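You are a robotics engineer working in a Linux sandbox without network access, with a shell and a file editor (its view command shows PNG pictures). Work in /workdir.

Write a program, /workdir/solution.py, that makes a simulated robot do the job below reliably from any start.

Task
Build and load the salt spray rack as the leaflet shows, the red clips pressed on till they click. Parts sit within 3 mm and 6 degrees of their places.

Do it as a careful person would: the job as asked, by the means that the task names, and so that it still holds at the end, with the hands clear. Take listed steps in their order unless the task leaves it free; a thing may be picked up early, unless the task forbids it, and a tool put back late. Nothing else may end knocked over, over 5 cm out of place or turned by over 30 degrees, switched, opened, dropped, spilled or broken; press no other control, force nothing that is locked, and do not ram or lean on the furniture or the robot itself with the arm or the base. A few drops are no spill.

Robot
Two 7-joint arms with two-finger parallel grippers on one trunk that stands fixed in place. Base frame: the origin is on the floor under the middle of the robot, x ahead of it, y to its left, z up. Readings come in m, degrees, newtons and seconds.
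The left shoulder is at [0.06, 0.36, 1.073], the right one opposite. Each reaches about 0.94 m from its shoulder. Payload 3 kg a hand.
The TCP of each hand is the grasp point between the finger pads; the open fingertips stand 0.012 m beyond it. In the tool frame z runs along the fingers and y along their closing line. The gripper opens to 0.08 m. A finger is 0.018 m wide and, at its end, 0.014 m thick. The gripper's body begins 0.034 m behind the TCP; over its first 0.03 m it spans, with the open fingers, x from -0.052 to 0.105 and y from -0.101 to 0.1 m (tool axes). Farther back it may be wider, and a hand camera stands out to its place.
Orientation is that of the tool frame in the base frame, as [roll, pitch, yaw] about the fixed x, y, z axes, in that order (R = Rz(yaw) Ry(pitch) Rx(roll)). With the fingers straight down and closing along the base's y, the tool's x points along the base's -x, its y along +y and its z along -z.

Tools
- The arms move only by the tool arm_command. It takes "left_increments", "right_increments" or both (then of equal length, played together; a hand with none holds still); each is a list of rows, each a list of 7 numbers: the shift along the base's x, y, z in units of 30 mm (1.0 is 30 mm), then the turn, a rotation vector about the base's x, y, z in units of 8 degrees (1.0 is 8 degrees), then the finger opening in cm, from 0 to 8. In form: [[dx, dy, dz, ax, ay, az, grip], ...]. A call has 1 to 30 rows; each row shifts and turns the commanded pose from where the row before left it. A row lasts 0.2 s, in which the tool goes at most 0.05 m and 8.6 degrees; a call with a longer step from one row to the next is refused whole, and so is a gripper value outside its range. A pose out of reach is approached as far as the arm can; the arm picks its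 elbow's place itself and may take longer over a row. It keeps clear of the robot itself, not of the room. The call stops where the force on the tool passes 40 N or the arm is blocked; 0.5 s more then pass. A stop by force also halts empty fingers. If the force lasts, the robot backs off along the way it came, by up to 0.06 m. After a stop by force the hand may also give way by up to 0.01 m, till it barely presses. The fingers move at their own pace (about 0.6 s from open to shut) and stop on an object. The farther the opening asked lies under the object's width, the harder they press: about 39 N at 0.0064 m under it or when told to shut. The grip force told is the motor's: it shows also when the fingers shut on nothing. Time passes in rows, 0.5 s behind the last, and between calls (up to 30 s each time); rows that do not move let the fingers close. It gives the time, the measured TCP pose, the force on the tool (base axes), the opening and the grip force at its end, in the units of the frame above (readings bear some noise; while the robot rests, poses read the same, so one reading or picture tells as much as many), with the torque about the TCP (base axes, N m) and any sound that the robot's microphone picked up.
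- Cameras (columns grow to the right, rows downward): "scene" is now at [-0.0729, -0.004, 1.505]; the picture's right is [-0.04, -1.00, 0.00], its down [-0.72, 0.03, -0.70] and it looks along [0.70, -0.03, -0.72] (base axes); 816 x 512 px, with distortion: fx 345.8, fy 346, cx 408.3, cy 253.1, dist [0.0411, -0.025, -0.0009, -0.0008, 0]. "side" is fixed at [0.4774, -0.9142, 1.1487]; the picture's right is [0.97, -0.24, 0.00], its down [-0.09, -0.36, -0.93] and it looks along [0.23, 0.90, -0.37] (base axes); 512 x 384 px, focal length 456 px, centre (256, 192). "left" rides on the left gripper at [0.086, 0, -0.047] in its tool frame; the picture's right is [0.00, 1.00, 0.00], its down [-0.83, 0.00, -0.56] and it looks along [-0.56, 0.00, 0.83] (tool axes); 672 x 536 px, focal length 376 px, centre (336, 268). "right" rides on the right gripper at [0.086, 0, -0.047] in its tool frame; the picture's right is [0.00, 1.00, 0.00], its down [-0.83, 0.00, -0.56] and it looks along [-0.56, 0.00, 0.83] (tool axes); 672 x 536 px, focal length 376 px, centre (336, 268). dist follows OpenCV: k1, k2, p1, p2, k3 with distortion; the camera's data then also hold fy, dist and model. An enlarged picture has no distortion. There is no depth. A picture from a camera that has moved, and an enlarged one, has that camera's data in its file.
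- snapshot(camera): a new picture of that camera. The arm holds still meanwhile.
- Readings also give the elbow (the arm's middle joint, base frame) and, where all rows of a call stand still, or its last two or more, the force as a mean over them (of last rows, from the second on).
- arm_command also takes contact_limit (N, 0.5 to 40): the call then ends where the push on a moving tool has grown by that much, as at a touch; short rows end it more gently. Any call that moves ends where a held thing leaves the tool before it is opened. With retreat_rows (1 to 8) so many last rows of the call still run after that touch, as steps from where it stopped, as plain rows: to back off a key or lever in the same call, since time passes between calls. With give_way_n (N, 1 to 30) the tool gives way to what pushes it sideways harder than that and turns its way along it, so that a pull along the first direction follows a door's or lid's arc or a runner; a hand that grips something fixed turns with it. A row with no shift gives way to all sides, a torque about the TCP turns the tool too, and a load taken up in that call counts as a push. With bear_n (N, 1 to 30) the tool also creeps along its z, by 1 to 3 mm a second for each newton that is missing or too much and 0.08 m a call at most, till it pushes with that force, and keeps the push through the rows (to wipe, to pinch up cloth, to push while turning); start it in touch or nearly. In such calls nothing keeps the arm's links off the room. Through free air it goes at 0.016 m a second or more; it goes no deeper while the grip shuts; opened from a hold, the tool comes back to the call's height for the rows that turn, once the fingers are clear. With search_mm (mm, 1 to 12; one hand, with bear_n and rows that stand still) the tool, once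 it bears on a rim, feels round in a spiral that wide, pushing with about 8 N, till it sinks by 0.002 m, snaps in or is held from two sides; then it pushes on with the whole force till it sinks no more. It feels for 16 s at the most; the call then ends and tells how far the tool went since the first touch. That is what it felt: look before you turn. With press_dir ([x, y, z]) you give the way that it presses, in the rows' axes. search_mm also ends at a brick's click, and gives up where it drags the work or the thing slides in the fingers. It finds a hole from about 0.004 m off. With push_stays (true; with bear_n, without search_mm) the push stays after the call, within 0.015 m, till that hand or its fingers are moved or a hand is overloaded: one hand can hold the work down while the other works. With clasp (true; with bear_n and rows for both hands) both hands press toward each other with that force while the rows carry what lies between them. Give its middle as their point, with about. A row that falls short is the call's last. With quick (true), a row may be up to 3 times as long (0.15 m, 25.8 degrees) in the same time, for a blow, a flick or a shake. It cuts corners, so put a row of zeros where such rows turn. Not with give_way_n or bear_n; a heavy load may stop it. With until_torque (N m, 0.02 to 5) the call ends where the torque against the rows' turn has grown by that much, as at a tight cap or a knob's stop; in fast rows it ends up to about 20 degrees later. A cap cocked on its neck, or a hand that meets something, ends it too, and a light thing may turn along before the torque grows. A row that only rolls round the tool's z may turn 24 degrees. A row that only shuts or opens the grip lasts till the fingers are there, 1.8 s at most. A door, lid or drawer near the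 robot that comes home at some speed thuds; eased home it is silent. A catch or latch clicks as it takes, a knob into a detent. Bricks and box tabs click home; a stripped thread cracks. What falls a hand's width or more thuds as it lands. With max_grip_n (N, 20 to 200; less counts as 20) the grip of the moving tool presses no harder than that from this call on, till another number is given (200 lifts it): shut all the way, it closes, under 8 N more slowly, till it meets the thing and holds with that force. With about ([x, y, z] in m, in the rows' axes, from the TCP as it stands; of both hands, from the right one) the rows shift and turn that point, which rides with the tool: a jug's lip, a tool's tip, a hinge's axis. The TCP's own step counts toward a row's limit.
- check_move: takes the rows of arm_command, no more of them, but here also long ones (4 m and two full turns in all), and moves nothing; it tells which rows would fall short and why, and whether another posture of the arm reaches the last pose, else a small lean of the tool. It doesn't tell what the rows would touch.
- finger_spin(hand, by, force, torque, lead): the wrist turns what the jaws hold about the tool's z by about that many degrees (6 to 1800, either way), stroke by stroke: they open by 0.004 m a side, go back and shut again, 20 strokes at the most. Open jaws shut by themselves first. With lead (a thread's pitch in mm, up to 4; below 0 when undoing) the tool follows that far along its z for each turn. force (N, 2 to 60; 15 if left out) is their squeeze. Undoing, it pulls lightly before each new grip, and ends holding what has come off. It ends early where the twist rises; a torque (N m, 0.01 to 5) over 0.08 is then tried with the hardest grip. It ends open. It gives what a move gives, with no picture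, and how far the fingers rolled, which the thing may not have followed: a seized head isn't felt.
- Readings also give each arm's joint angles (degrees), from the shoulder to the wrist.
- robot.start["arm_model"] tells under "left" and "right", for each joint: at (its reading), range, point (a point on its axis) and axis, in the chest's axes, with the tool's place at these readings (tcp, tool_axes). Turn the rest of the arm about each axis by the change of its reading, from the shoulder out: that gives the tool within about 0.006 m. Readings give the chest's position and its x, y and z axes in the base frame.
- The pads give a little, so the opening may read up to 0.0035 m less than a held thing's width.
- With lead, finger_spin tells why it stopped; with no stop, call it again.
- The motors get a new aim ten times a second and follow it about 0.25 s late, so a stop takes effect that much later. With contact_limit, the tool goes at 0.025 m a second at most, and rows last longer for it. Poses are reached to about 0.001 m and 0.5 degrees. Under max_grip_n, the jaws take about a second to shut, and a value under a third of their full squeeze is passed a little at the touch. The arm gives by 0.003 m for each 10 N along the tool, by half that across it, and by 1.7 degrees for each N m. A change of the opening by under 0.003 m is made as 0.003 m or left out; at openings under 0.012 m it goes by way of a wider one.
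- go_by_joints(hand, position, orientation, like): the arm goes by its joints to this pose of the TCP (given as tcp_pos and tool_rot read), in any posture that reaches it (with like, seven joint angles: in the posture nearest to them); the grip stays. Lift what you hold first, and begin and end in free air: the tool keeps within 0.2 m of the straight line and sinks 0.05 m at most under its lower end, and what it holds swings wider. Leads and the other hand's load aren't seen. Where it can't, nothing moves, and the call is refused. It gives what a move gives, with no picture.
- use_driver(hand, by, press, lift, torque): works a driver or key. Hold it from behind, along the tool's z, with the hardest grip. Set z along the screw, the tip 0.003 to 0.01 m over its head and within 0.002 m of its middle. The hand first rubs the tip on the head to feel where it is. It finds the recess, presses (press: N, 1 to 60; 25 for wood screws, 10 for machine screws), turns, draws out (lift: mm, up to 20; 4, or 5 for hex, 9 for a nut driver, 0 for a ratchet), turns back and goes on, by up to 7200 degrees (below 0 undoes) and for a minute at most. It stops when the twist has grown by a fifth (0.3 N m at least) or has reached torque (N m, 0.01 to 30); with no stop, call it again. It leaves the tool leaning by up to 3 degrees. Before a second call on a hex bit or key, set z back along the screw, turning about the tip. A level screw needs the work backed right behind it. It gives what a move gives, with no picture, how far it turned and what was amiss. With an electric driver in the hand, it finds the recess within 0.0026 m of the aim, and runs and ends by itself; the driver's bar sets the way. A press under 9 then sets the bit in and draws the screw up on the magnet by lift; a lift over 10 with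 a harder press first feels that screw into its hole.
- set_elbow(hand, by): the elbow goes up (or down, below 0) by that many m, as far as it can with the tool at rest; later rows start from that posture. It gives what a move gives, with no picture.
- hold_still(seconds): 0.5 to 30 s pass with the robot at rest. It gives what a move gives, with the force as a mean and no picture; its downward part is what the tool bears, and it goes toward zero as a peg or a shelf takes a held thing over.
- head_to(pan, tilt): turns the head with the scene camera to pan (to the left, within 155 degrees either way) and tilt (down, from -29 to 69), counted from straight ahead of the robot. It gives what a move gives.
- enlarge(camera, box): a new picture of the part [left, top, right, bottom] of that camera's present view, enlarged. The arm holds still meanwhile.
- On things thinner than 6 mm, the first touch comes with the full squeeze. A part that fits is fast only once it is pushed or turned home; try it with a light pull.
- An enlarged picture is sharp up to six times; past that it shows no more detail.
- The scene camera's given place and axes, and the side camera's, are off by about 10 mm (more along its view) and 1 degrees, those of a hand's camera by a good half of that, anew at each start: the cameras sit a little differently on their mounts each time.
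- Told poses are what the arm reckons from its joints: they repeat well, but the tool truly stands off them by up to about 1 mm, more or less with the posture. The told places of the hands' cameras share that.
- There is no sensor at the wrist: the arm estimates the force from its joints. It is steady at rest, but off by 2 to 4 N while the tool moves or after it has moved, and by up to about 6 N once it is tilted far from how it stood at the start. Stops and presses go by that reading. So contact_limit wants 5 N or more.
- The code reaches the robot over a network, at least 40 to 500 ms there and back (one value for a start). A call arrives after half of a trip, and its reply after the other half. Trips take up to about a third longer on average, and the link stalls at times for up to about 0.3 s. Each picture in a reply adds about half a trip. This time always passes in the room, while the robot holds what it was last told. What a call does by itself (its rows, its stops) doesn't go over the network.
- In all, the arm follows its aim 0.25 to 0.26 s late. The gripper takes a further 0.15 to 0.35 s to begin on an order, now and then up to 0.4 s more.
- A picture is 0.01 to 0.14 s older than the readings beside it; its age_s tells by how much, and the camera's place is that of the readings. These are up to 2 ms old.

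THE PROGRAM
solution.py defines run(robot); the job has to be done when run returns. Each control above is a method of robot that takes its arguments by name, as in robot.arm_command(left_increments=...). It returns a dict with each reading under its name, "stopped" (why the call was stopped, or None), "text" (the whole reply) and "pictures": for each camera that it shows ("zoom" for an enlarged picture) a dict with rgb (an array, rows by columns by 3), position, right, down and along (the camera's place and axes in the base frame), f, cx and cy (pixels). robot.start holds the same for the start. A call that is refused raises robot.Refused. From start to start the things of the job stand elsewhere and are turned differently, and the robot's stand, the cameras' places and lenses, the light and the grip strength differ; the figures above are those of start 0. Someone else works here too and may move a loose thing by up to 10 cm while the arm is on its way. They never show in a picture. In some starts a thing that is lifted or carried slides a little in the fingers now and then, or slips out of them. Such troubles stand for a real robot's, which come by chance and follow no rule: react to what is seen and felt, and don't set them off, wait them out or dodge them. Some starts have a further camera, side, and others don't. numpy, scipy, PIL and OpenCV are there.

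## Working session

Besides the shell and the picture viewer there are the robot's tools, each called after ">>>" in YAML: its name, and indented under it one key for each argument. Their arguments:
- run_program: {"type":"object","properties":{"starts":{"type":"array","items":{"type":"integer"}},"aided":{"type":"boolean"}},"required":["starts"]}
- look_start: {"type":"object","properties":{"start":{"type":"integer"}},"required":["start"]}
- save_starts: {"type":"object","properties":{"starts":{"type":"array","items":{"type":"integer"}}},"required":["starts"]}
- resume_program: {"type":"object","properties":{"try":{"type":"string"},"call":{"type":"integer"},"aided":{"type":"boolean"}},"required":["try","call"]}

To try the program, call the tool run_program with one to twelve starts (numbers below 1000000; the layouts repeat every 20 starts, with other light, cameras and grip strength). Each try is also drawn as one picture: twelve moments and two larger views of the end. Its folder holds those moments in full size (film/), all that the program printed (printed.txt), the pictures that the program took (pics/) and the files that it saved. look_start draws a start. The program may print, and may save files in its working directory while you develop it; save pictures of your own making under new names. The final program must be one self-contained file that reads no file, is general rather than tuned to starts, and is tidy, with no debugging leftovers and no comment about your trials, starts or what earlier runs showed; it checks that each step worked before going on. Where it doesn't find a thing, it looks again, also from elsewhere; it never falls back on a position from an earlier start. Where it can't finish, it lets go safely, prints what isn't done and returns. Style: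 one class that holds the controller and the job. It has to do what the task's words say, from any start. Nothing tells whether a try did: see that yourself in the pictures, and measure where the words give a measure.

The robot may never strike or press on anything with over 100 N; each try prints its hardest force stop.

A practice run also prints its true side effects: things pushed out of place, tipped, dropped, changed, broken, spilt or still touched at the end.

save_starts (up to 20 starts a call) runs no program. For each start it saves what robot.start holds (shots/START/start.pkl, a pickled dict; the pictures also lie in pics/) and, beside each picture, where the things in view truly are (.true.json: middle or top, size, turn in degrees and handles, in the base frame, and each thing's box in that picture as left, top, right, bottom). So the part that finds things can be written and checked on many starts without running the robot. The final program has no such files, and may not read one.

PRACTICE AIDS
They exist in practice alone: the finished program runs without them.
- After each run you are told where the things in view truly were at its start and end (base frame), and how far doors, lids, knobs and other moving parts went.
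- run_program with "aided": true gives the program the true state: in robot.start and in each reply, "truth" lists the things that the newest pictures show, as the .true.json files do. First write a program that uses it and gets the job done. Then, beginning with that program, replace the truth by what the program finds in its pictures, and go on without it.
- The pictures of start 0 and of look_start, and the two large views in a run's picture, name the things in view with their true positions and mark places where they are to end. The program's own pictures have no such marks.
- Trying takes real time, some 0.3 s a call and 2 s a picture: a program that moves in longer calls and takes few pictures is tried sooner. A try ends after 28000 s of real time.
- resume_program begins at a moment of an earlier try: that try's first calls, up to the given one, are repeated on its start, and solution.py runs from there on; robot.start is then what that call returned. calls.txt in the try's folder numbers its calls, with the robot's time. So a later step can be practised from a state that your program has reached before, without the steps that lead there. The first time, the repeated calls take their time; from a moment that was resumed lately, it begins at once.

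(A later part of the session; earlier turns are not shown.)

```bash
cd /workdir && sed -n 1,420p src/k_robot.py
```

```text
# ---------------------------------------------------------------------------------------------
# The controller and the job
# ---------------------------------------------------------------------------------------------

BENCH_HEIGHT = 0.74
SURE, LIKELY = 0.62, 0.52
AT_EASE = turn(Z, -60) @ DOWN
ARM_STIFFNESS = 1500
ROW_UNITS = np.repeat([0.03, 8 * DEG], 3)
BAR_SHIFTS = np.array([1.2 * Y, -1.2 * Y, 2.4 * Y, -2.4 * Y, 1.5 * X, -1.5 * X]) * MM


class Setback(Exception):
    """A move did not work out, and may be tried again."""


class Stuck(Exception):
    """The job cannot go on."""


def raised(where, height, axis=Z):
    return pose(axis * height) @ where


def is_in_place(kind, where, meant):
    middle, spin = (kind.shape.low + kind.shape.high) / 2, between(meant, where)[3:]
    spin = np.cross(spin, meant[:3, 2]) if kind.twins is ROUND else spin
    return norm((carry(where, middle) - carry(meant, middle)) / (1, 1, 1.25)) < 3.6 * MM and norm(spin) < 5 * DEG


def unjammed(thing):
    """A part's pose, set upright on its foot if it stands askew in a slot, as it would take its board along."""
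    kind, where = thing.kind, thing.pose
    if not (np.cos(15 * DEG) < abs(where[2, 2]) < np.cos(3 * DEG) and any(kind is k for k, _, _ in HOMES)):
        return where
    foot, upright = kind.shape.high[2] * Z * (where[2, 2] < 0), levelled(kind, where)
    return pose(carry(where, foot) - carry(upright, foot)) @ upright


def is_easy(move):
    return move is not None and move.cost < 45


def frees(drag):
    """Whether a part can be taken after a drag."""
    return drag is not None and drag.cost < OUT_OF_GRASP


class RackBuilder:
    def __init__(self, robot):
        self.robot, self.state = robot, robot.start
        chest = pose(self.state["chest position"], np.array(self.state["chest axes"]).T)
        self.arms = {hand: make_arm(self.state["arm_model"][hand], chest) for hand in HANDS}
        self.sizes = {name: np.array(p["rgb"].shape[1::-1]) for name, p in self.state["pictures"].items()}
        self.focals = {name: p["f"] for name, p in self.state["pictures"].items()}
        self.lenses, self.offsets = {}, {hand: np.zeros(6) for hand in HANDS}
        self.jaws = {hand: WIDE_OPEN for hand in HANDS}
        self.things, self.base, self.bench, self.homes = [], None, BENCH_HEIGHT, {}
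        self.held, self.working, self.sounds = None, None, ""
        self.last_seen, self.mirages, self.snags, self.troubles = {}, [], [], []

    # -- Readings and motion --------------------------------------------------------------------

    def told(self, hand):
        axes = Rotation.from_euler("xyz", self.state[hand + "_tool_rot"], degrees=True).as_matrix()
        return pose(self.state[hand + "_tcp_pos"], axes)

    def tool(self, hand):
        """The tool's pose, in agreement with the last picture of its camera."""
        return nudged(self.told(hand), self.offsets[hand])

    def joints(self, hand):
        return np.array(self.state[hand + "_joint angles"]) * DEG

    def opening(self, hand):
        return self.state[hand + "_opening"]

    def force(self, hand):
        return np.array(self.state[hand + "_wrist_force"])

    def drive(self, hand, tools, openings=None, **options):
        """Takes a hand through some poses, one a row. Tells whether nothing stopped it."""
        openings = [self.jaws[hand]] * len(tools) if openings is None else openings
        for first in range(0, len(tools), 30):
            chunk = np.array(tools[first:first + 30])
            steps = between(np.r_[[self.tool(hand)], chunk[:-1]], chunk) / ROW_UNITS
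            steps /= np.maximum(1, np.maximum(norm(steps[:, :3]) / 1.6, norm(steps[:, 3:]) / 1.05))[:, None]
            rows = np.c_[steps, 100 * np.array(openings[first:first + 30])].round(6).tolist()
            self.state = self.robot.arm_command(**{hand + "_increments": rows}, **options)
            self.sounds += str(self.state.get("heard", ""))
            if self.state["stopped"]:
                return False
        return True

    def line(self, start, goal, step):
        """Poses along a straight line, a step apart at most."""
        way = between(start, goal)
        count = int(max(norm(way[:3]) / step, norm(way[3:]) / (7.5 * DEG))) + 1
        return [nudged(start, way * (i + 1) / count) for i in range(count)]

    def slide(self, hand, goal, step, **options):
        return self.drive(hand, self.line(self.tool(hand), goal, step) + [goal], **options)

    def set_jaws(self, hand, opening, **options):
        self.jaws[hand] = opening
        self.drive(hand, [self.tool(hand)], **options)

    def twist_to(self, hand, tools, joints):
        """The turns about the vertical that get a hand to some poses, the way round that its joints go."""
        change = lean_and_twist(tools)[1] - lean_and_twist(self.tool(hand))[1]
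        passed = forward(self.arms[hand], np.linspace(self.joints(hand), joints, 10).reshape(-1, 7))[0]
        twists = np.unwrap(lean_and_twist(passed)[1].reshape(10, -1), axis=0)
        return change + 2 * np.pi * np.round((twists[-1] - twists[0] - change) / (2 * np.pi))

    def hand_points(self, hand, opening):
        """Points of a hand and of what it holds, in its tool frame."""
        points = np.r_[PALM_POINTS, finger_points(self.opening(hand)), finger_points(opening)]
        if self.held and self.held.hand == hand:
            points = np.r_[points, carry(self.held.pose, sparse(self.held.thing.shape.edges.at, 8 * MM))]
        return points

    def others(self, *some):
        """All known things but some, and but the one that is held."""
        return [t for t in self.things if not any(t is s for s in (*some, self.held and self.held.thing))]

    def room(self, *gone):
        return make_room(self.others(*gone), self.base.pose, self.snags)

    def route(self, hand, goal, opening):
        """Poses that lead from over a hand's place to over a goal: clear of all on the bench, within
        the arm's reach, with the wrist bent, and with a held part well inside the bench's edges."""
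        arm, start, points = self.arms[hand], self.tool(hand), self.hand_points(hand, opening)
        heights = np.maximum(widened(height_map(self.others(), self.bench), 25), self.bench + 0.05)
        (lean, twist), end_lean = lean_and_twist(start), lean_and_twist(goal)[0]
        change, = self.twist_to(hand, goal[None], solve_arm(arm, goal[None])[0])
        shift, swing = goal[:3, 3] - start[:3, 3], end_lean - lean
        count = int(max(norm(shift) / 0.03, (abs(change) + norm(swing)) / (8 * DEG))) + 2
        t, routes = np.linspace(0, 1, count + 1)[:, None], []
        for pull, righting in product((0, 0.03, 0.07, 0.12, 0.2, *(-0.04, -0.08, -0.12) * bool(self.held)),
                                      (0, min(norm(swing), 0.8))):
            at = start[:3, 3] + t * shift
            at += pull * (1 - np.abs(2 * t - 1) ** 3) * unit((arm.points[0] - at) * (1, 1, 0))
            route = tool_pose(at, (lean + t * swing) * (1 - 4 * righting * t * (1 - t)), twist + t[:, 0] * change)
            floor = at[:, 2] + 0.02 - headroom(heights, carry(route, points))
            floor = ndimage.maximum_filter1d(np.maximum(floor, at[:, 2]), 3)
            route[:, 2, 3] = (floor - 0.015 * np.abs(np.subtract.outer(*[np.arange(count + 1)] * 2))).max(1)
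            joints, strain = solve_arm(arm, route[1:-1])
            risk = 0.1 + brink(self.base.pose, at[1:]) if self.held else np.ones(count)
            cost = np.isinf(strain).sum() + 0.02 * (joints[:, 5] < 10 * DEG).sum() + 0.001 * righting
            routes.append((cost + norm(np.diff(at, axis=0)) @ risk, route))
        return min(routes, key=lambda r: r[0])[1]

    def miss(self, hand, goal):
        """How far a hand is from a pose; a turn counts by what it does 0.1 m from the pads."""
        return norm(between(self.tool(hand), goal) * (1, 1, 1, 0.1, 0.1, 0.1))

    def cross(self, hand, goal, opening=None):
        """Takes a hand straight up, across, where its fingers go to an opening, and straight down.
        Tells whether the arm has followed."""
        before, after = self.jaws[hand], self.jaws[hand] if opening is None else opening
        route = self.route(hand, goal, after)
        up = self.line(self.tool(hand), route[0], 0.03)
        across = [p for a, b in zip(route, route[1:]) for p in self.line(a, b, 0.04)]
        across += across[-1:] * max(1, 6 * (after != before) - len(across))
        self.jaws[hand] = after
        free = self.drive(hand, up + across, [before] * len(up) + [after] * len(across))
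        if free and self.miss(hand, route[-1]) < 0.03 and self.miss(hand, goal) > 3 * MM:
            free = self.drive(hand, self.line(self.tool(hand), goal, 0.013) + [goal] * 2)
        if not free:
            raise Setback("the hand was stopped on its way")
        self.note("crossed", self.miss(hand, route[-1]), self.miss(hand, goal))
        return self.miss(hand, goal) < 8 * MM

    def travel(self, hand, goal, opening=None):
        """Takes a hand to a goal, with the other one out of the way. An arm that is wound up, or
        does not get there, starts anew from its easiest posture."""
        if self.working != hand:
            self.withdraw(HANDS[hand == "left"])
        if self.working != hand or (np.abs(self.joints(hand)[[2, 4]]) > np.array([75, 115]) * DEG).any():
            self.unwind(hand)
        for _ in range(2):
            if self.cross(hand, goal, opening):
                return
            self.unwind(hand)
        self.snags.append(goal)
        raise Setback("the arm does not get there")

    def withdraw(self, hand):
        self.working, shoulder = hand, self.arms[hand].points[0]
        rest = pose(shoulder + (0.36, 0.25 * shoulder[1], 0)) @ AT_EASE
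        if not self.cross(hand, rest):
            self.unwind(hand)
            self.cross(hand, rest)

    def unwind(self, hand):
        """Brings an arm forward, high over the bench, in its easiest posture."""
        self.working, ready = hand, pose(self.arms[hand].points[0] + (0.57, 0, -0.06)) @ AT_EASE
        rise = ready[2, 3] - self.tool(hand)[2, 3]
        if rise > 0.02 and not self.slide(hand, raised(self.tool(hand), rise), 0.03):
            raise Setback("the hand was stopped on its way up")
        with suppress(self.robot.Refused):
            self.state = self.robot.go_by_joints(
                hand=hand, position=ready[:3, 3].tolist(),
                orientation=Rotation.from_matrix(ready[:3, :3]).as_euler("xyz", degrees=True).tolist(),
                like=(solve_arm(self.arms[hand], ready[None])[0][0] / DEG).tolist())

    # -- Looking --------------------------------------------------------------------------------

    def look(self, hand, points=None):
        """A view through a hand's camera, enlarged on some points if any are given."""
        lens, size = self.lenses[hand], self.sizes[hand]
        frame = np.r_[0, 0, size]
        if points is not None:
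            whole = Record(camera=self.tool(hand) @ lens.mount @ lens.pose, f=self.focals[hand], centre=size / 2)
            pixels = project(whole, points)[0].clip(0, size)
            half = size / 2 * np.clip(((np.ptp(pixels, axis=0) + 90) / size).max(), 0.35, 1)
            middle = np.clip((pixels.min(0) + pixels.max(0)) / 2, half, size - half)
            frame = np.r_[middle - half, middle + half].round().astype(int)
        view = make_view(self.robot.enlarge(camera=hand, box=frame.tolist())["pictures"]["zoom"], lens)
        view.reading = self.told(hand)
        self.offsets[hand] = between(view.reading, view.told @ inverse(lens.mount))
        view.fingers = [Record(shape=FINGER, pose=self.tool(hand) @ p) for p in finger_poses(self.opening(hand))]
        return view

    def viewpoints(self, hand, aim, distance, count, twist_apart=0):
        """Tool poses that show a point from well spread directions, in a handy order."""
        around, slope, roll = np.array(list(product(range(0, 360, 30), (8, 22, 36), range(0, 360, 30)))).T
        around = around + RANDOM.uniform(0, 30)
        eyes = pose(aim) @ turn(Z, around) @ turn(Y, slope) @ turn(Z, roll) @ pose(Z * distance) @ DOWN
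        tools = eyes @ inverse(CAMERA)
        joints, cost = solve_arm(self.arms[hand], tools)
        twist = self.twist_to(hand, tools, joints) / DEG
        cost = cost + (norm(lean_and_twist(tools)[0]) / (35 * DEG)) ** 2 + np.abs(twist) / 150
        heights = widened(height_map(self.others(), self.bench + 0.06), 25)
        cost[headroom(heights, carry(tools, self.hand_points(hand, WIDE_OPEN))) < 0.02] = np.inf
        chosen = []
        while len(chosen) < count and np.isfinite(cost.min()):
            chosen.append(cost.argmin())
            apart = norm(eyes[:, :3, 2] - eyes[chosen[-1], :3, 2]) / DEG
            cost += 8 * np.exp(-(apart / 28) ** 2) + twist_apart * np.exp(-((twist - twist[chosen[-1]]) / 60) ** 2)
        chosen.sort(key=lambda i: twist[i])
        return tools[chosen[::-1] if chosen and abs(twist[chosen[-1]]) < abs(twist[chosen[0]]) else chosen]

    def look_around(self, hand, aim, distance, count, points=None, twist_apart=0):
        views = []
        for tool in self.viewpoints(hand, aim, distance, count, twist_apart):
            try:
                self.travel(hand, tool, None if self.held else WIDE_OPEN)
            except Setback:
                self.recover()
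            views.append(self.look(hand, points))
            if self.held:
                views[-1].fingers.append(Record(shape=self.held.thing.shape, pose=self.tool(hand) @ self.held.pose))
        return views

    def nearer_hand(self, point):
        return min(HANDS, key=lambda hand: norm(self.arms[hand].points[0] - point) - 0.03 * (hand == self.working))

    # -- Finding things -------------------------------------------------------------------------

    def find_mat(self):
        """Roughly where the green mat lies, from the head's camera."""
        for pan in (None, 0, 40, -40):
            if pan is not None:
                self.state = self.robot.head_to(pan=pan, tilt=45)
            picture = self.robot.enlarge(camera="scene", box=[0, 0, *self.sizes["scene"].tolist()])["pictures"]["zoom"]
            view = make_view(picture, make_lens(np.median(picture["rgb"].reshape(-1, 3), 0)))
            pixels = np.argwhere(ndimage.binary_opening(tint(view, "green") > 0.5, iterations=2))[:, ::-1]
            rays = np.c_[(pixels - view.centre) / view.f, np.ones(len(pixels))] @ view.camera[:3, :3].T
            points = view.camera[:3, 3] + rays * (self.bench - view.camera[2, 3]) / rays[:, 2:].clip(max=-0.1)
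            if len(points) > 300:
                points = points[norm(points - np.median(points, 0)) < 0.4]
                return np.percentile(points, (1, 99), 0).mean(0)
        raise Stuck("the mat is not in sight")

    def calibrate(self, hand, aim):
        """Views the base from all round, to learn its pose and how the hand's camera truly sits.
        Returns the base, the views, and the view of the finger pads."""
        for _ in range(3):
            lens = self.lenses[hand] = make_lens(np.full(3, 150.0))
            views = self.look_around(hand, aim, 0.32, 4, twist_apart=6)
            lens.mount = told_mount(views)
            pads = pad_view(views)
            guess = best_guess([clues(v, "grey", [], 4) for v in views], RACK_BASE, aim, self.bench)
            base = Record(kind=RACK_BASE, shape=BASE, pose=guess, seat=None)
            adjust(views, [base], (12, 8, 5, 3, 2, 1.3, 1), [pads])
            if support(views, BASE, base.pose) > 0.62 and support([pads], OPEN_PADS, np.eye(4)) > 0.68:
                plate = carry(base.pose, box((10, 70), 100, (PLATE, PLATE)) * MM)
                lens.grey = np.median(np.concatenate([pick(v.rgb, project(v, plate)[0]) for v in views]), 0)
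                return base, views, pads
        raise Stuck("the base is not in sight")

    def side_of(self, hand):
        return carry(self.base.pose, (-0.03, 0.31 if hand == "left" else -0.31, 0))

    def survey(self):
        """Finds the base, calibrates both cameras on it, and finds all that stands around it."""
        aim, views, pad_views = self.find_mat(), [], []
        self.things = [Record(shape=shape([unseen]), pose=pose(aim), seat=None)
                       for unseen in (box((170, 450), 700, (0, 270)), box(600, 1200, (0, 80)))]
        for hand in HANDS:
            self.base, near, pads = self.calibrate(hand, aim)
            aim, self.bench = self.base.pose[:3, 3], self.base.pose[2, 3]
            views += near + self.look_around(hand, self.side_of(hand), 0.38, 4)
            pad_views.append(pads)
        self.things = [self.base]
        for kind in BOARDS:
            self.find_fixture(kind, views)
        adjust(views, self.things, (5, 3, 2, 1.3, 1), pad_views)
        self.bench = self.base.pose[2, 3]
        self.homes = {board.kind.name: middle_of(board) for board in self.boards()}
        for kind in CLUTTER:
            self.find_fixture(kind, views)
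        self.find_parts(PARTS, views)
        for kind in PARTS:
            if self.missing(kind):
                self.search(kind)

    def search(self, kind):
        """Looks for the missing parts of a kind: where one was last seen, then all over the bench."""
        aims = [self.side_of("left"), self.side_of("right"), self.base.pose[:3, 3]]
        aims = [(aim, 0.34, 4) for aim in (aims if any(kind is k for k in FRAME_PARTS) else aims[1:] + aims[:1])]
        if kind.name in self.last_seen:
            aim = np.r_[self.last_seen.pop(kind.name)[:2], self.bench + 0.02]
            aims = [(aim, 0.27, 3)] + sorted(aims, key=lambda a: norm(a[0] - aim))
        for aim, distance, count in aims:
            views = self.look_around(self.nearer_hand(aim), aim, distance, count)
            self.recheck(views)
            self.find_in_seats(kind, views)
            self.find_parts([k for k in PARTS if k is kind or k.name in self.last_seen], views)
            if not self.missing(kind):
                return

    def recheck(self, views):
        """Checks the boards and the loose parts that some views show, as they may have been pushed."""
        for thing in self.boards() + self.loose():
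            others = self.others(thing)
            if sum(len(seen_edges(view, thing.shape, thing.pose, others).at) for view in views) < 130:
                continue
            where, share = fit(views, thing.shape, thing.pose, 3 * MM, others, errors((2, 2, 0.2), (0.1, 0.1, 0.7)))
            self.note("recheck", thing, views[0], where, share)
            if not thing.kind.fixture:
                if share < 0.42:
                    self.forget(thing, middle_of(thing))
            elif share > 0.6:
                thing.pose = where
            else:
                self.find_board(thing)

    def find_board(self, board):
        views = self.look_around(self.nearer_hand(middle_of(board)), middle_of(board), 0.38, 3)
        self.things = self.others(board)
        self.find_fixture(board.kind, views)
        if self.missing(board.kind):
            self.things.append(board)

    def forget(self, thing, spot):
        self.things = [t for t in self.things if t is not thing]
        self.last_seen[thing.kind.name] = spot

    def doubt(self, thing):
        """Forgets a part, and takes only a sure find for it at the same place again."""
        self.mirages.append(thing)
        self.forget(thing, middle_of(thing))

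    def of_kind(self, kind):
        return [t for t in self.things if t.kind is kind]

    def loose(self, kind=None):
        return [t for t in self.others() if t.seat is None and not t.kind.fixture and (kind is None or t.kind is kind)]

    def boards(self):
        return [board for kind in BOARDS for board in self.of_kind(kind)]

    def seated(self):
        return [t for t in self.things if t.seat is not None]

    def find_fixture(self, kind, views):
        """Searches some views for a board, or for one of the things that stand around."""
        evidence = [clues(v, kind.colour, [t for t in self.things if t.kind.blocks_view], 4) for v in views]
        score, best = 0, None
        for spot in islice(self.hot_spots(evidence, 0.012, 0.1), 9):
            where = best_guess(evidence, kind, spot, self.bench)
            where = fit(views, kind.shape, where, 8 * MM, slack=LEVEL * 0.03 + 1e-4)[0]
            (colour,), (edges,) = likeness(evidence, kind.shape, where[None])
            overlap = (gaps(carry(where, kind.shape.skin), self.things, 0.01) < 5 * MM).mean()
            if colour > 0.1 and overlap < 0.4 and colour + edges > score:
                score, best = colour + edges, where
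            if score > kind.sure:
                break
        if score > 0.7 * kind.sure:
            self.add(kind, best)

    def find_in_seats(self, kind, views):
        """Looks whether a missing part has dropped into its seat. A clip is still loose there."""
        self.measure_rack(views)
        for seat in [seat for k, seat in self.open_seats(chain(*STEPS)) if k is kind]:
            thing = Record(kind=kind, shape=kind.shape, pose=self.base.pose @ seat, seat=None)
            if (self.missing(kind) and self.is_clear(kind, seat, None) and self.measure_seated(thing, seat, views)
                    and self.measure_seated(thing, seat, self.look_closely(thing) or views)):
                self.things.append(thing)
                if kind is not CLIPS and is_in_place(kind, thing.pose, self.base.pose @ seat):
                    thing.seat = seat

    def find_parts(self, kinds, views):
        """Searches some views for the parts of some kinds that are not known yet."""
        views, before = [without(v, self.things) for v in views], len(self.things)
        for kind in kinds:
            doubtful, known = [], len(self.things)
            masks = [t for t in self.things if t.kind.blocks_view]
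            for score, where in chain(self.candidates(kind, views, masks),
                                      self.candidates(kind, views, [t for t in masks if t.kind.fixture])):
                doubtful.append((score, where))
                if score > SURE:
                    self.add(kind, where)
            for score, where in sorted(doubtful, key=lambda d: -d[0]):
                if score > LIKELY and self.missing(kind) and self.is_free(kind, where, self.mirages):
                    self.add(kind, where)
```

```bash
cd /workdir && sed -n 420,972p src/k_robot.py | head -300
```

```text
                    self.add(kind, where)
            views = [without(v, self.things[known:]) for v in views]
        self.sort_finishes([t for t in self.things[before:] if t.shape is BOLT], views)

    def sort_finishes(self, bolts, views):
        """Deals the finishes out among some bolts by their colours."""
        kinds, shares = [bolt.kind for bolt in bolts], {}
        for kind in {k.name: k for k in kinds}.values():
            evidence = [clues(v, kind.colour, [], 1) for v in views]
            shares[kind.name] = likeness(evidence, BOLT, np.array([b.pose for b in bolts]))[0]
        if bolts:
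            for kind, i in zip(kinds, linear_sum_assignment([-shares[k.name] for k in kinds])[1]):
                bolts[i].kind = kind

    def missing(self, kind):
        return kind.count - len(self.of_kind(kind))

    def is_free(self, kind, where, mirages=()):
        """Whether no known part already fills the room that a new one would take."""
        parts = [t for t in [*self.things, *mirages] if not t.kind.fixture]
        return (gaps(carry(where, kind.shape.skin), parts, 2 * MM) < MM).mean() < 0.3

    def add(self, kind, where):
        if not kind.fixture:
            where = settled(kind, where, height_map([t for t in self.things if t.kind.fixture], self.bench))
        self.things.append(Record(kind=kind, shape=kind.shape, pose=where, seat=None))

    def hot_spots(self, evidence, step, apart):
        """Yields the places over the bench where the views agree best on a colour, outside known things."""
        cells = np.moveaxis(np.mgrid[-0.33:0.27:step, -0.66:0.66:step, 0.006:0.112:1.4 * step], 0, -1)
        grid = carry(self.base.pose, cells)
        heat = heat_map(evidence, grid)
        while heat.max() > 0.002:
            spot = grid.reshape(-1, 3)[heat.argmax()]
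            known = gaps(spot, self.things, 0.01) < 3 * MM and step < 0.01
            heat[norm((grid - spot) * (1, 1, known)) < (0.012 if known else apart)] = 0
            if not known:
                yield spot

    def candidates(self, kind, views, masks):
        """Yields scored poses for a missing part: from the boards' places for it, then from the
        pictures, outside some masking things."""
        if not self.missing(kind):
            return
        evidence, heights = [clues(v, kind.colour, masks, 1) for v in views], height_map(self.others(), self.bench)
        guesses = [t.pose @ home for k, board, home in HOMES for t in self.things if k is kind and t.shape is board]
        if len(kind.twins) > 4:
            floor = np.moveaxis(np.mgrid[-0.33:0.27:0.003, -0.66:0.66:0.003, 0:0.009:0.008], 0, -1)
            guesses = standing_guesses(evidence, kind.shape, carry(self.base.pose, floor))
        spots = islice(self.hot_spots(evidence, 0.006, 0.022), 14)
        for spot, guess in chain(((g[:3, 3], g) for g in guesses), ((s, None) for s in spots)):
            near = [c for c in evidence
                    if in_frame(c.view, project(c.view, spot)[0]) and norm(c.view.camera[:3, 3] - spot) < 0.55]
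            if guess is None:
                guess = best_guess(near, kind, spot, self.bench)
            where, share = polish([c.view for c in near], kind, guess, self.things)
            points = carry(where, kind.shape.edges.at)
            unlikely = len(near) < 2 or headroom(heights, points) > 0.02 or points[:, 2].min() < self.bench - 5 * MM
            if self.is_free(kind, where):
                yield share + min(likeness(near, kind.shape, where[None])[0][0] - 0.4, 0) - 0.15 * unlikely, where
            if not self.missing(kind):
                return

    # -- Close looks ----------------------------------------------------------------------------

    def confirm(self, hand, thing, least=0.58):
        """Measures a part from the hand over it, and forgets it if too few of its edges show."""
        view, others = self.look(hand, carry(thing.pose, thing.shape.corners)), self.others(thing)
        slack, about, before = errors((2, 2, 0.3), (1, 1, 4)), pose(middle_of(thing)), thing.pose
        where, share = fit([view], thing.shape, before, 3 * MM, others, slack, about)
        rivals = [fit([view], thing.shape, start, 6 * MM, others, slack * (1 + LEVEL), about)
                  for start in (where, *(before @ other for other in thing.kind.lookalikes))]
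        fits = [(1.25, where, share)] + [(1, *rival) for rival in rivals if rival[1] > max(share, 0.75)]
        _, where, share = max(fits, key=lambda f: f[0] * merit([view], thing.shape, f[1], others))
        self.note("confirm", thing, view, where, share)
        if share < least:
            self.doubt(thing)
            raise Setback(f"the {thing.kind.name} is not where it was")
        thing.pose = where
        if distance(thing.shape, before, where) > 0.012:
            raise Setback(f"the {thing.kind.name} does not lie as was planned for")

    def has_lost_hold(self):
        return self.opening(self.held.hand) < self.held.width - 5 * MM

    def measure_held(self, view, *alternatives):
        """Measures how the held part sits between the pads. Tells whether it has slid there. No long
        slide is looked for where just a bolt's thread shows, as each turn of that could pass for its tip."""
        held, others = self.held, self.others()
        if self.has_lost_hold():
            raise Setback(f"the {held.thing.kind.name} slipped out")
        tool, form = self.tool(held.hand), held.thing.shape
        pads, before = tool @ PAD, tool @ held.pose
        fits = [fit([view], form, before, 3 * MM, others, errors((0.5, 0.2, 0.5), (1, 1.2, 1)), pads)]
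        fits += [fit([view], form, tool @ other, 4 * MM, others, errors((0.4, 1.5, 0.4), (3, 2, 3)), pads)
                 for other in alternatives]
        where, share = max(fits, key=lambda f: f[1])
        if share < 0.8 and not is_held_by_shank(held):
            where = after_slide(view, held.thing.kind, pads, before, where, others)
            share = support([view], form, where, others)
        self.note("held", held.thing, view, where, share, before)
        held.pose, held.share = inverse(tool) @ where, share
        view.fingers.append(Record(shape=form, pose=where))
        return distance(form, before, where) > 4 * MM

    def measure_rack(self, views):
        """Measures the base again with the frame on it. Tells whether it is still there."""
        frame = [self.base] + [t for t in self.seated() if any(t.kind is kind for kind in FRAME_PARTS)]
        form, others = assembly(frame, self.base.pose), self.others(*frame)
        where, share = fit(views, form, self.base.pose, 4 * MM, others, errors((1.5, 1.5, 0.5), (0.1, 0.1, 0.1)))
        in_sight = sum(len(seen_edges(view, form, where, others).at) for view in views) > 120
        if in_sight and share < 0.58:
            wider = fit(views, form, where, 9 * MM, others, errors((5, 5, 0.4), (0.1, 0.1, 2)))
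            where, share = wider if wider[1] > share + 0.15 else (where, share)
        self.note("base", self.base, views[0], where, share)
        self.move_rack(where)
        return share > 0.5 or not in_sight

    def move_rack(self, where):
        change, self.base.pose = where @ inverse(self.base.pose), where
        for thing in self.seated():
            thing.pose = change @ thing.pose

    def find_rack(self):
        """Looks for the base from several sides, in case it has been moved."""
        aim = self.base.pose[:3, 3]
        views = self.look_around(self.working, aim, 0.32, 3)
        others = self.others(self.base)
        guess = best_guess([clues(v, "grey", [], 4) for v in views], RACK_BASE, aim, self.bench)
        fits = [fit(views, BASE, start, 8 * MM, others, LEVEL * 0.02 + 1e-4) for start in (self.base.pose, guess)]
        self.move_rack(max(fits, key=lambda f: f[1])[0])

    def hosts(self, kind, seat):
        points = carry(self.base.pose @ seat, kind.shape.edges.at)
        return [t for t in self.seated() if t.kind is kind.host and gaps(points, [t], 0.01).min() < 4 * MM]

    def seat_pose(self, kind, seat):
        """Where a seat truly is: it goes along with the parts that it is in."""
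        if seat is None:
            return None
        where, shifts = self.base.pose @ seat, []
        for host in self.hosts(kind, seat):
            meant = self.base.pose @ host.seat
            mouth = carry(inverse(meant) @ where, kind.depth * Z).clip(host.shape.low, host.shape.high)
            shifts.append((carry(host.pose, mouth) - carry(meant, mouth)) * (1, 1, 0))
        return pose(np.mean(shifts, 0)) @ where if shifts else where

    def measure_seat(self, view, seat):
        """Measures the rack under the held part."""
        if not self.measure_rack([view]):
            self.find_rack()
            raise Setback("the base is not where it was")
        for host in self.hosts(self.held.thing.kind, seat):
            where, share = fit([view], host.shape, host.pose, 2 * MM, self.others(host),
                               errors((0.5, 0.5, 0.2), (0.3, 0.3, 0.3)))
            self.note("host", host, view, where, share)
            if share > 0.5:
                host.pose = where

    def measure_seated(self, thing, seat, views):
        """Measures a part at its seat. Tells whether it shows there."""
        meant, form, others = self.base.pose @ seat, thing.shape, self.others(thing)
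        fits = [fit(views, form, thing.pose, 1.4 * MM, others, errors((0.2, 0.2, 0.1), (0.5, 0.5, 0.5))),
                fit(views, form, meant, 2.5 * MM, others, errors((0.3, 0.3, 0.1), (2, 2, 2))),
                fit(views, form, meant, 5 * MM, others, errors((0.7, 0.7, 3), (3, 3, 8))),
                *(fit(views, form, meant @ perch, 2.5 * MM, others, errors((0.5, 0.5, 0.5), (0.5, 2, 0.5)))
                  for perch in thing.kind.perches)]
        thing.pose, share = max(fits, key=lambda f: f[1] + 0.08 * is_in_place(thing.kind, f[0], meant))
        self.note("sits", thing, views[0], thing.pose, share, meant)
        return share > 0.5

    def look_closely(self, thing):
        """Views a part on the rack from three sides, and measures the rack in these views."""
        views = self.look_around(self.working, middle_of(thing), 0.25, 3)
        if views:
            self.measure_rack(views)
        return views

    def verify(self, thing, seat, views):
        """Checks a part at its seat, if need be again from other sides. If it is not in place, it
        counts as loose or as lost."""
        for again in (False, True):
            shows = self.measure_seated(thing, seat, again and self.look_closely(thing) or views)
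            if shows and is_in_place(thing.kind, thing.pose, self.base.pose @ seat):
                thing.seat = seat
                return
        thing.seat = None
        if not shows:
            self.forget(thing, thing.pose[:3, 3])

    def note(self, *args):
        pass

    # -- Moving parts ---------------------------------------------------------------------------

    def rise_over(self, thing, tool, opening):
        """How far a hand at a part has to rise for its fingers to be well over it."""
        top = carry(thing.pose, thing.shape.corners)[:, 2].max()
        return max(0.03, top + 0.015 - carry(tool, finger_points(opening))[:, 2].min())

    def reach_for(self, move):
        """Puts the open fingers round a part as planned."""
        hand, thing = move.hand, move.thing
        grip, rise = inverse(thing.pose) @ move.tool, self.rise_over(thing, move.tool, move.opening)
        self.travel(hand, raised(move.tool, rise), move.opening)
        self.confirm(hand, thing)
        goal = thing.pose @ grip
        self.drive(hand, self.line(self.tool(hand), raised(goal, rise - 8 * MM), 0.01)
                   + self.line(raised(goal, rise - 8 * MM), goal, 4 * MM) + [goal], contact_limit=7)
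        if norm(between(self.tool(hand), goal)[:3]) > 2.5 * MM:
            self.forget(thing, thing.pose[:3, 3])
            raise Setback(f"the fingers met something beside the {thing.kind.name}")

    def draw_off(self, hand, thing, opening, axis=Z):
        """Opens the fingers and draws them off a part."""
        self.set_jaws(hand, opening)
        self.slide(hand, raised(self.tool(hand), self.rise_over(thing, self.tool(hand), opening), axis), 0.012)

    def stroke(self, hand, tool, shift):
        """Presses the shut fingers down at a pose under the hand, and draws them along."""
        self.slide(hand, raised(tool, -3 * MM), 3 * MM, contact_limit=6)
        path = self.line(self.tool(hand), pose(shift) @ self.tool(hand), 6 * MM)
        self.drive(hand, [self.tool(hand)] * 3 + path, bear_n=8, press_dir=[0, 0, -1])
        self.slide(hand, raised(self.tool(hand), 0.04), 0.012)

    def drag(self, move):
        """Draws a part along the bench as planned."""
        self.travel(move.hand, raised(move.tool, 0.04), 0)
        self.confirm(move.hand, move.thing, 0.4)
        self.stroke(move.hand, move.tool, move.stroke)
        self.forget(move.thing, middle_of(move.thing) + move.stroke)

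    def put_right(self, board):
        """Draws a board back to where it stood, if it has been pushed well away from there."""
        middle = middle_of(board)
        shift, hand = (self.homes[board.kind.name] - middle) * (1, 1, 0), self.nearer_hand(middle)
        if norm(shift) > 0.03:
            spots, tools = presses(self.arms[hand], self.room(board), board)
            if len(spots):
                tool = tools[np.argmin(100 * norm(spots - middle) + 5 * norm(lean_and_twist(tools)[0]))]
                self.travel(hand, raised(tool, 0.025), 0)
                self.stroke(hand, tool, shift)
                self.find_board(board)

    def take(self, move):
        """Grips a part as planned and lifts it."""
        hand, thing, kind = move.hand, move.thing, move.thing.kind
        self.reach_for(move)
        self.set_jaws(hand, 0, max_grip_n=kind.squeeze)
        width, start = kind.grips.widths[move.grip], self.tool(hand)
        if not width - 4.5 * MM < self.opening(hand) < width + 3.5 * MM:
            self.set_jaws(hand, move.opening)
            self.forget(thing, thing.pose[:3, 3])
            raise Setback(f"the fingers did not close well on the {kind.name}")
        as_it_lay, pinch = inverse(start) @ thing.pose, kind.twins[move.twin] @ kind.grips.tools[move.grip]
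        self.held = Record(hand=hand, thing=thing, seat=move.seat, grip=move.grip, width=width,
                           pose=squared(as_it_lay, pinch, 1), share=0, setbacks=0,
                           origin=Record(tool=start, opening=move.opening))
        free = unjammed(thing) @ inverse(thing.pose) @ start
        low, clear = raised(free, 0.02), raised(free, 0.05)
        path = self.line(start, free, MM) + self.line(free, low, 5 * MM) + self.line(low, clear, 0.015)
        if not self.drive(hand, path + [clear] * 2):
            raise Setback(f"the {kind.name} did not come up")
        self.measure_held(self.look(hand), *[squared(as_it_lay, pinch, share) for share in (0, 0.5) if move.give])

    def put(self):
        """Puts the held part into its seat, or else down on its way there."""
        held = self.held
        move = plan_putting(self.arms, self.room(), held, self.seat_pose(held.thing.kind, held.seat))
        self.note("put", move)
        if move is None:
            self.put_back()
            raise Setback(f"the {held.thing.kind.name} could go nowhere in that grip")
        (self.insert if move.seated else self.park)(move)

    def put_back(self):
        """Puts the held part down where it was taken."""
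        hand, origin = self.held.hand, self.held.origin
        self.travel(hand, raised(origin.tool, 0.03))
        self.slide(hand, origin.tool, 2.5 * MM, contact_limit=6)
        self.let_go(origin.opening)

    def let_go(self, opening, axis=Z):
        hand, thing = self.held.hand, self.held.thing
        thing.pose, self.held = self.tool(hand) @ self.held.pose, None
        self.draw_off(hand, thing, opening, axis)

    def park(self, move):
        """Puts the held part down on the bench."""
        held, hand = self.held, self.held.hand
        where = move.tool @ held.pose
        self.travel(hand, raised(move.tool, 0.02))
        if self.measure_held(self.look(hand)):
            raise Setback(f"the {held.thing.kind.name} slid in the fingers")
        goal = where @ inverse(held.pose)
        self.slide(hand, goal, 2.5 * MM, contact_limit=6)
        if self.tool(hand)[2, 3] > goal[2, 3] + (6 if held.setbacks < 3 else 25) * MM or self.has_lost_hold():
            raise Setback(f"the {held.thing.kind.name} did not get down to the bench")
        self.let_go(move.opening)
        held.thing.pose = move.goal
```

```bash
cd /workdir && sed -n 720,972p src/k_robot.py
```

```text
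    def insert(self, move):
        """Puts the held part into its seat, and checks it there."""
        held, hand, thing, kind = self.held, self.held.hand, self.held.thing, self.held.thing.kind
        relation, axis = inverse(move.goal) @ move.tool @ held.pose, move.goal[:3, 2]
        depth = kind.depth - move.lift
        self.travel(hand, raised(move.tool, depth + HOVER, axis))
        view = self.look(hand)
        if self.measure_held(view) or not is_held_well(held):
            raise Setback(f"the {kind.name} slid in the fingers")
        self.measure_seat(view, held.seat)
        goal = self.seat_pose(kind, held.seat) @ relation @ inverse(held.pose)
        if not self.slide(hand, raised(goal, depth + 4 * MM, axis), 2 * MM):
            raise Setback(f"the {kind.name} did not get to its seat")
        self.sounds, unloaded = "", self.force(hand)
        leeway = max(depth - 5 * MM, 4.5 * MM) if kind is CHEEKS else 4.5 * MM  # A cheek can slide down unseen.
        if self.work_in(goal, axis, depth) > leeway and not self.clicked() or self.has_lost_hold():
            self.slide(hand, raised(self.tool(hand), depth + 0.01, axis), 5 * MM)
            raise Setback(f"the {kind.name} did not go in")
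        if kind is CLIPS:
            self.press(hand)
        self.relax(hand, axis, unloaded)
        self.let_go(move.opening, axis)
        if is_held_by_shank(held):
            self.square_head(hand, thing, held.seat)
        if kind is CLIPS and not self.clicked():
            self.press_with_tips(hand, thing)
        view = self.look(hand)
        self.measure_rack([view])
        if kind is CLIPS and self.clicked():
            thing.seat, thing.pose = held.seat, self.base.pose @ held.seat
        else:
            self.verify(thing, held.seat, [view])
            if kind is CLIPS and thing.seat is not None:
                self.troubles.append("a clip is in place, but no click was heard")

    def sink(self, goal, axis):
        """Lowers the held part along an axis to a goal's level, going along with what guides it
        aside. Returns by how much it stays short."""
        hand, before = self.held.hand, np.inf
        for _ in range(5):
            arrived = self.slide(hand, goal, 2.5 * MM, contact_limit=10)
            short = between(goal, self.tool(hand))[:3] @ axis
            self.note("inserted", short, between(self.tool(hand), goal))
            if arrived or not 1.5 * MM < short < before - 0.7 * MM or self.has_lost_hold():
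                break
            goal, before = pose(self.tool(hand)[:3, 3] - short * axis, goal[:3, :3]), short
        return short

    def work_in(self, goal, axis, depth):
        """Gets the held part down into its seat, feeling for the mouth if it lands on the rim.
        Returns by how much it stays short."""
        hand, short = self.held.hand, self.sink(goal, axis)
        if self.held.thing.kind is BARS:
            for shift in BAR_SHIFTS @ self.base.pose[:3, :3].T:
                if short > 4.5 * MM and not self.has_lost_hold():
                    above = raised(goal, short + 3 * MM)
                    self.drive(hand, [raised(self.tool(hand), 3 * MM)] * 2 + [pose(shift) @ above] * 3)
                    short = self.sink(pose(shift) @ goal, axis)
        elif short > max(depth - 3 * MM, 4.5 * MM) and not self.has_lost_hold():
            self.drive(hand, [self.tool(hand)] * 2, bear_n=9, search_mm=6 if self.held.setbacks else 4,
                       press_dir=(-axis).tolist())
            short = between(goal, self.tool(hand))[:3] @ axis
            self.note("inserted", short, between(self.tool(hand), goal))
        return short

    def square_head(self, hand, bolt, seat):
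        """Turns the head of a bolt in its hole square to the rack, by closing the fingers on it."""
        bolt.pose, kind = self.seat_pose(bolt.kind, seat), bolt.kind
        options = rate(self.arms[hand], self.room(bolt), kind, kind.grips, kind.gives[:1], bolt.pose[None], 5 * MM)
        if move := cheapest(options, np.where(kind.grips.widths[options.grip] < HEAD_WIDTH * MM, np.inf, 0)):
            self.travel(hand, raised(move.tool, 0.03), move.opening)
            shows = self.measure_seated(bolt, seat, [self.look(hand)])
            if shows and self.slide(hand, move.tool, 4 * MM, contact_limit=7):
                self.set_jaws(hand, 0, max_grip_n=GENTLE_GRIP)
            self.draw_off(hand, bolt, move.opening)

    def relax(self, hand, axis, unloaded):
        """Takes back what a hand still pushes along an axis."""
        push = (self.force(hand) - unloaded) @ axis
        if push > 4:
            self.slide(hand, raised(self.tool(hand), (push - 2) / ARM_STIFFNESS, axis), 4 * MM)

    def clicked(self):
        return "snap" in self.sounds or "click" in self.sounds

    def press(self, hand):
        """Presses straight down, harder each time, till there is a click."""
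        for step, limit in ((2 * MM, dict(contact_limit=30)), (2 * MM, {}), (6 * MM, {})):
            if not self.clicked():
                self.slide(hand, raised(self.tool(hand), -0.04), step, **limit)

    def press_with_tips(self, hand, clip):
        """Presses on the middle of a clip with the shut fingers."""
        self.set_jaws(hand, 0)
        start, tips = self.tool(hand), carry(self.tool(hand), finger_points(0))
        tip = tips[tips[:, 2] < tips[:, 2].min() + MM].mean(0)
        self.slide(hand, pose(carry(clip.pose, (CLIP.high[2] + 3 * MM) * Z) - tip) @ start, 5 * MM)
        self.press(hand)
        self.slide(hand, raised(start, 0.02), 0.01)

    def recover(self):
        """Notes where the working hand has failed, lifts it, and gives up a part that it has lost."""
        spot = self.tool(self.working)
        self.snags.append(spot)
        self.slide(self.working, raised(spot, 0.03), 0.01)
        if self.held and self.has_lost_hold():
            thing, self.held = self.held.thing, None
            self.forget(thing, spot[:3, 3])
        elif self.held:
            self.held.setbacks += 1

    # -- The job --------------------------------------------------------------------------------

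    def open_seats(self, step):
        return [(kind, seat) for kind, seat in step if not any(t.seat is seat for t in self.things)]

    def plan(self, thing, seat, gone=()):
        """The way to take a part for a seat, or just to put it aside, were some things gone; or None."""
        move = plan_taking(self.arms, self.room(thing, *gone), thing, self.seat_pose(thing.kind, seat))
        return move and Record(seat=seat, act=self.take, **vars(move))

    def plan_aside(self, things):
        """An easy move that puts one of some parts aside, or None."""
        return next(filter(is_easy, (self.plan(thing, None) for thing in things)), None)

    def plan_easing(self, thing, seat):
        """For a part that is hard to take: a move that drags it to a better place, or that puts aside
        a neighbour which is in the way of taking or dragging it; or None."""
        points = carry(thing.pose, thing.shape.edges.at)
        apart = [(gaps(points, [t], 0.12).min(), t) for t in self.loose() if t is not thing]
        neighbours = [t for gap, t in sorted(apart, key=lambda a: a[0]) if gap < 0.12]
        if neighbours and is_easy(self.plan(thing, seat, neighbours)):
            culprits = [t for t in neighbours if is_easy(self.plan(thing, seat, [t]))]
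            if move := self.plan_aside(culprits or neighbours[:2]):
                return move
        move = plan_dragging(self.arms, self.room(thing), thing)
        if neighbours and not frees(move) and frees(plan_dragging(self.arms, self.room(thing, *neighbours), thing)):
            if aside := self.plan_aside(neighbours[:2]):
                return aside
        return move and Record(act=self.drag, **vars(move))

    def handiest(self, wishes):
        """The best move toward one of some wishes, each a part and its seat; or None."""
        best = None
        for thing, seat in wishes:
            if best and best.cost < 2 * REGRIP_COST and best.seat is not seat:
                break
            best = min(filter(None, (best, self.plan(thing, seat))), key=lambda move: move.cost, default=None)
        if is_easy(best):
            return best
        for thing, seat in [(best.thing, best.seat)] if best else {id(wish[0]): wish for wish in wishes[::-1]}.values():
            move = self.plan_easing(thing, seat)
            if move and (not best or move.act != self.drag or self.is_worth_dragging(move)):
                return move
        return best

    def is_worth_dragging(self, move):
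        thing = move.thing
        return thing.kind.twins is not ROUND and move.cost + 5 < taking_cost(self.arms, self.room(thing), thing)

    def is_on_base(self, thing):
        points = carry(inverse(self.base.pose) @ thing.pose, thing.shape.edges.at)
        return (np.abs(points[:, :2]) < BASE.high[:2]).all(1).any()

    def is_clear(self, kind, seat, thing):
        """Whether no loose part but one lies in or over a seat."""
        points = carry(self.base.pose @ seat, kind.shape.skin) + np.array([0, kind.depth + 0.01])[:, None, None] * Z
        return gaps(points, [t for t in self.loose() if t is not thing], 0.01).min() > 2 * MM

    def next_move(self, seats):
        """A move for a part that lies on the base, else for the handiest part for some seats; or None."""
        wishes = [(t, seat) for kind, seat in seats for t in self.loose(kind) if self.is_clear(kind, seat, t)]
        for thing in filter(self.is_on_base, self.loose()):
            own = sorted((wish for wish in wishes if wish[0] is thing),
                         key=lambda wish: norm((self.base.pose @ wish[1] - thing.pose)[:3, 3]))
            if move := self.handiest(own or [(thing, None)]):
                return move
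        return self.handiest(wishes)

    def wants(self, step, kind):
        return any(kind is k for k, _ in self.open_seats(step))

    def choose(self, step):
        """Finds the parts for a step, and those that have strayed, and plans the next move if one is
        needed. Parts that cannot be taken as they seem to lie are sought anew."""
        for _ in range(3):
            for kind in PARTS * 2:
                lacking = self.wants(step, kind) and not self.loose(kind)
                if self.missing(kind) and (lacking or kind.name in self.last_seen):
                    self.search(kind)
            seats = self.open_seats(step)
            move = self.next_move(seats)
            if move or not seats:
                return move
            for thing in self.loose():
                if self.wants(step, thing.kind):
                    self.doubt(thing)
        raise Stuck(f"no {seats[0][0].name} can be found and taken")

    def do_step(self, step):
        """Fills the seats of one of the leaflet's steps."""
        self.snags = []
        for _ in range(4 * len(step) + 14):
            if not self.open_seats(step):
                return
            try:
                if not self.held and (move := self.choose(step)):
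                    self.note("take", move)
                    move.act(move)
                if self.held:
                    self.put()
            except (Setback, self.robot.Refused) as setback:
                self.note("setback", setback)
                self.recover()
        if self.open_seats(step):
            raise Stuck(f"a {self.open_seats(step)[0][0].name} does not go into its place")

    def inspect(self):
        """Looks the loaded rack over. Tells whether all its load is still in place."""
        middle = carry(self.base.pose, 0.05 * Z)
        views = self.look_around(self.nearer_hand(middle), middle, 0.3, 3)
        self.measure_rack(views)
        for thing in self.seated():
            if not any(thing.kind is kind for kind in FRAME_PARTS):
                self.verify(thing, thing.seat, views)
        return not any(map(self.open_seats, STEPS))

    def build(self):
        self.survey()
        for _ in range(3):
            for step in STEPS:
                self.do_step(step)
            for board in self.boards():
                self.put_right(board)
            if self.inspect():
                return
        raise Stuck("the parts do not stay in their places")

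    def finish(self):
        """Puts down what is still held, and takes the hands away."""
        with suppress(Setback, self.robot.Refused):
            if self.held:
                self.put_back()
        for hand in sorted(HANDS, key=lambda hand: hand != self.working):
            with suppress(Setback, self.robot.Refused):
                self.withdraw(hand)

    def report(self):
        undone = [kind.name for step in STEPS for kind, _ in self.open_seats(step)]
        print("Not in place: " + ", ".join(undone) if undone else "All parts are in place.")
        for trouble in self.troubles:
            print("Trouble:", trouble)
```

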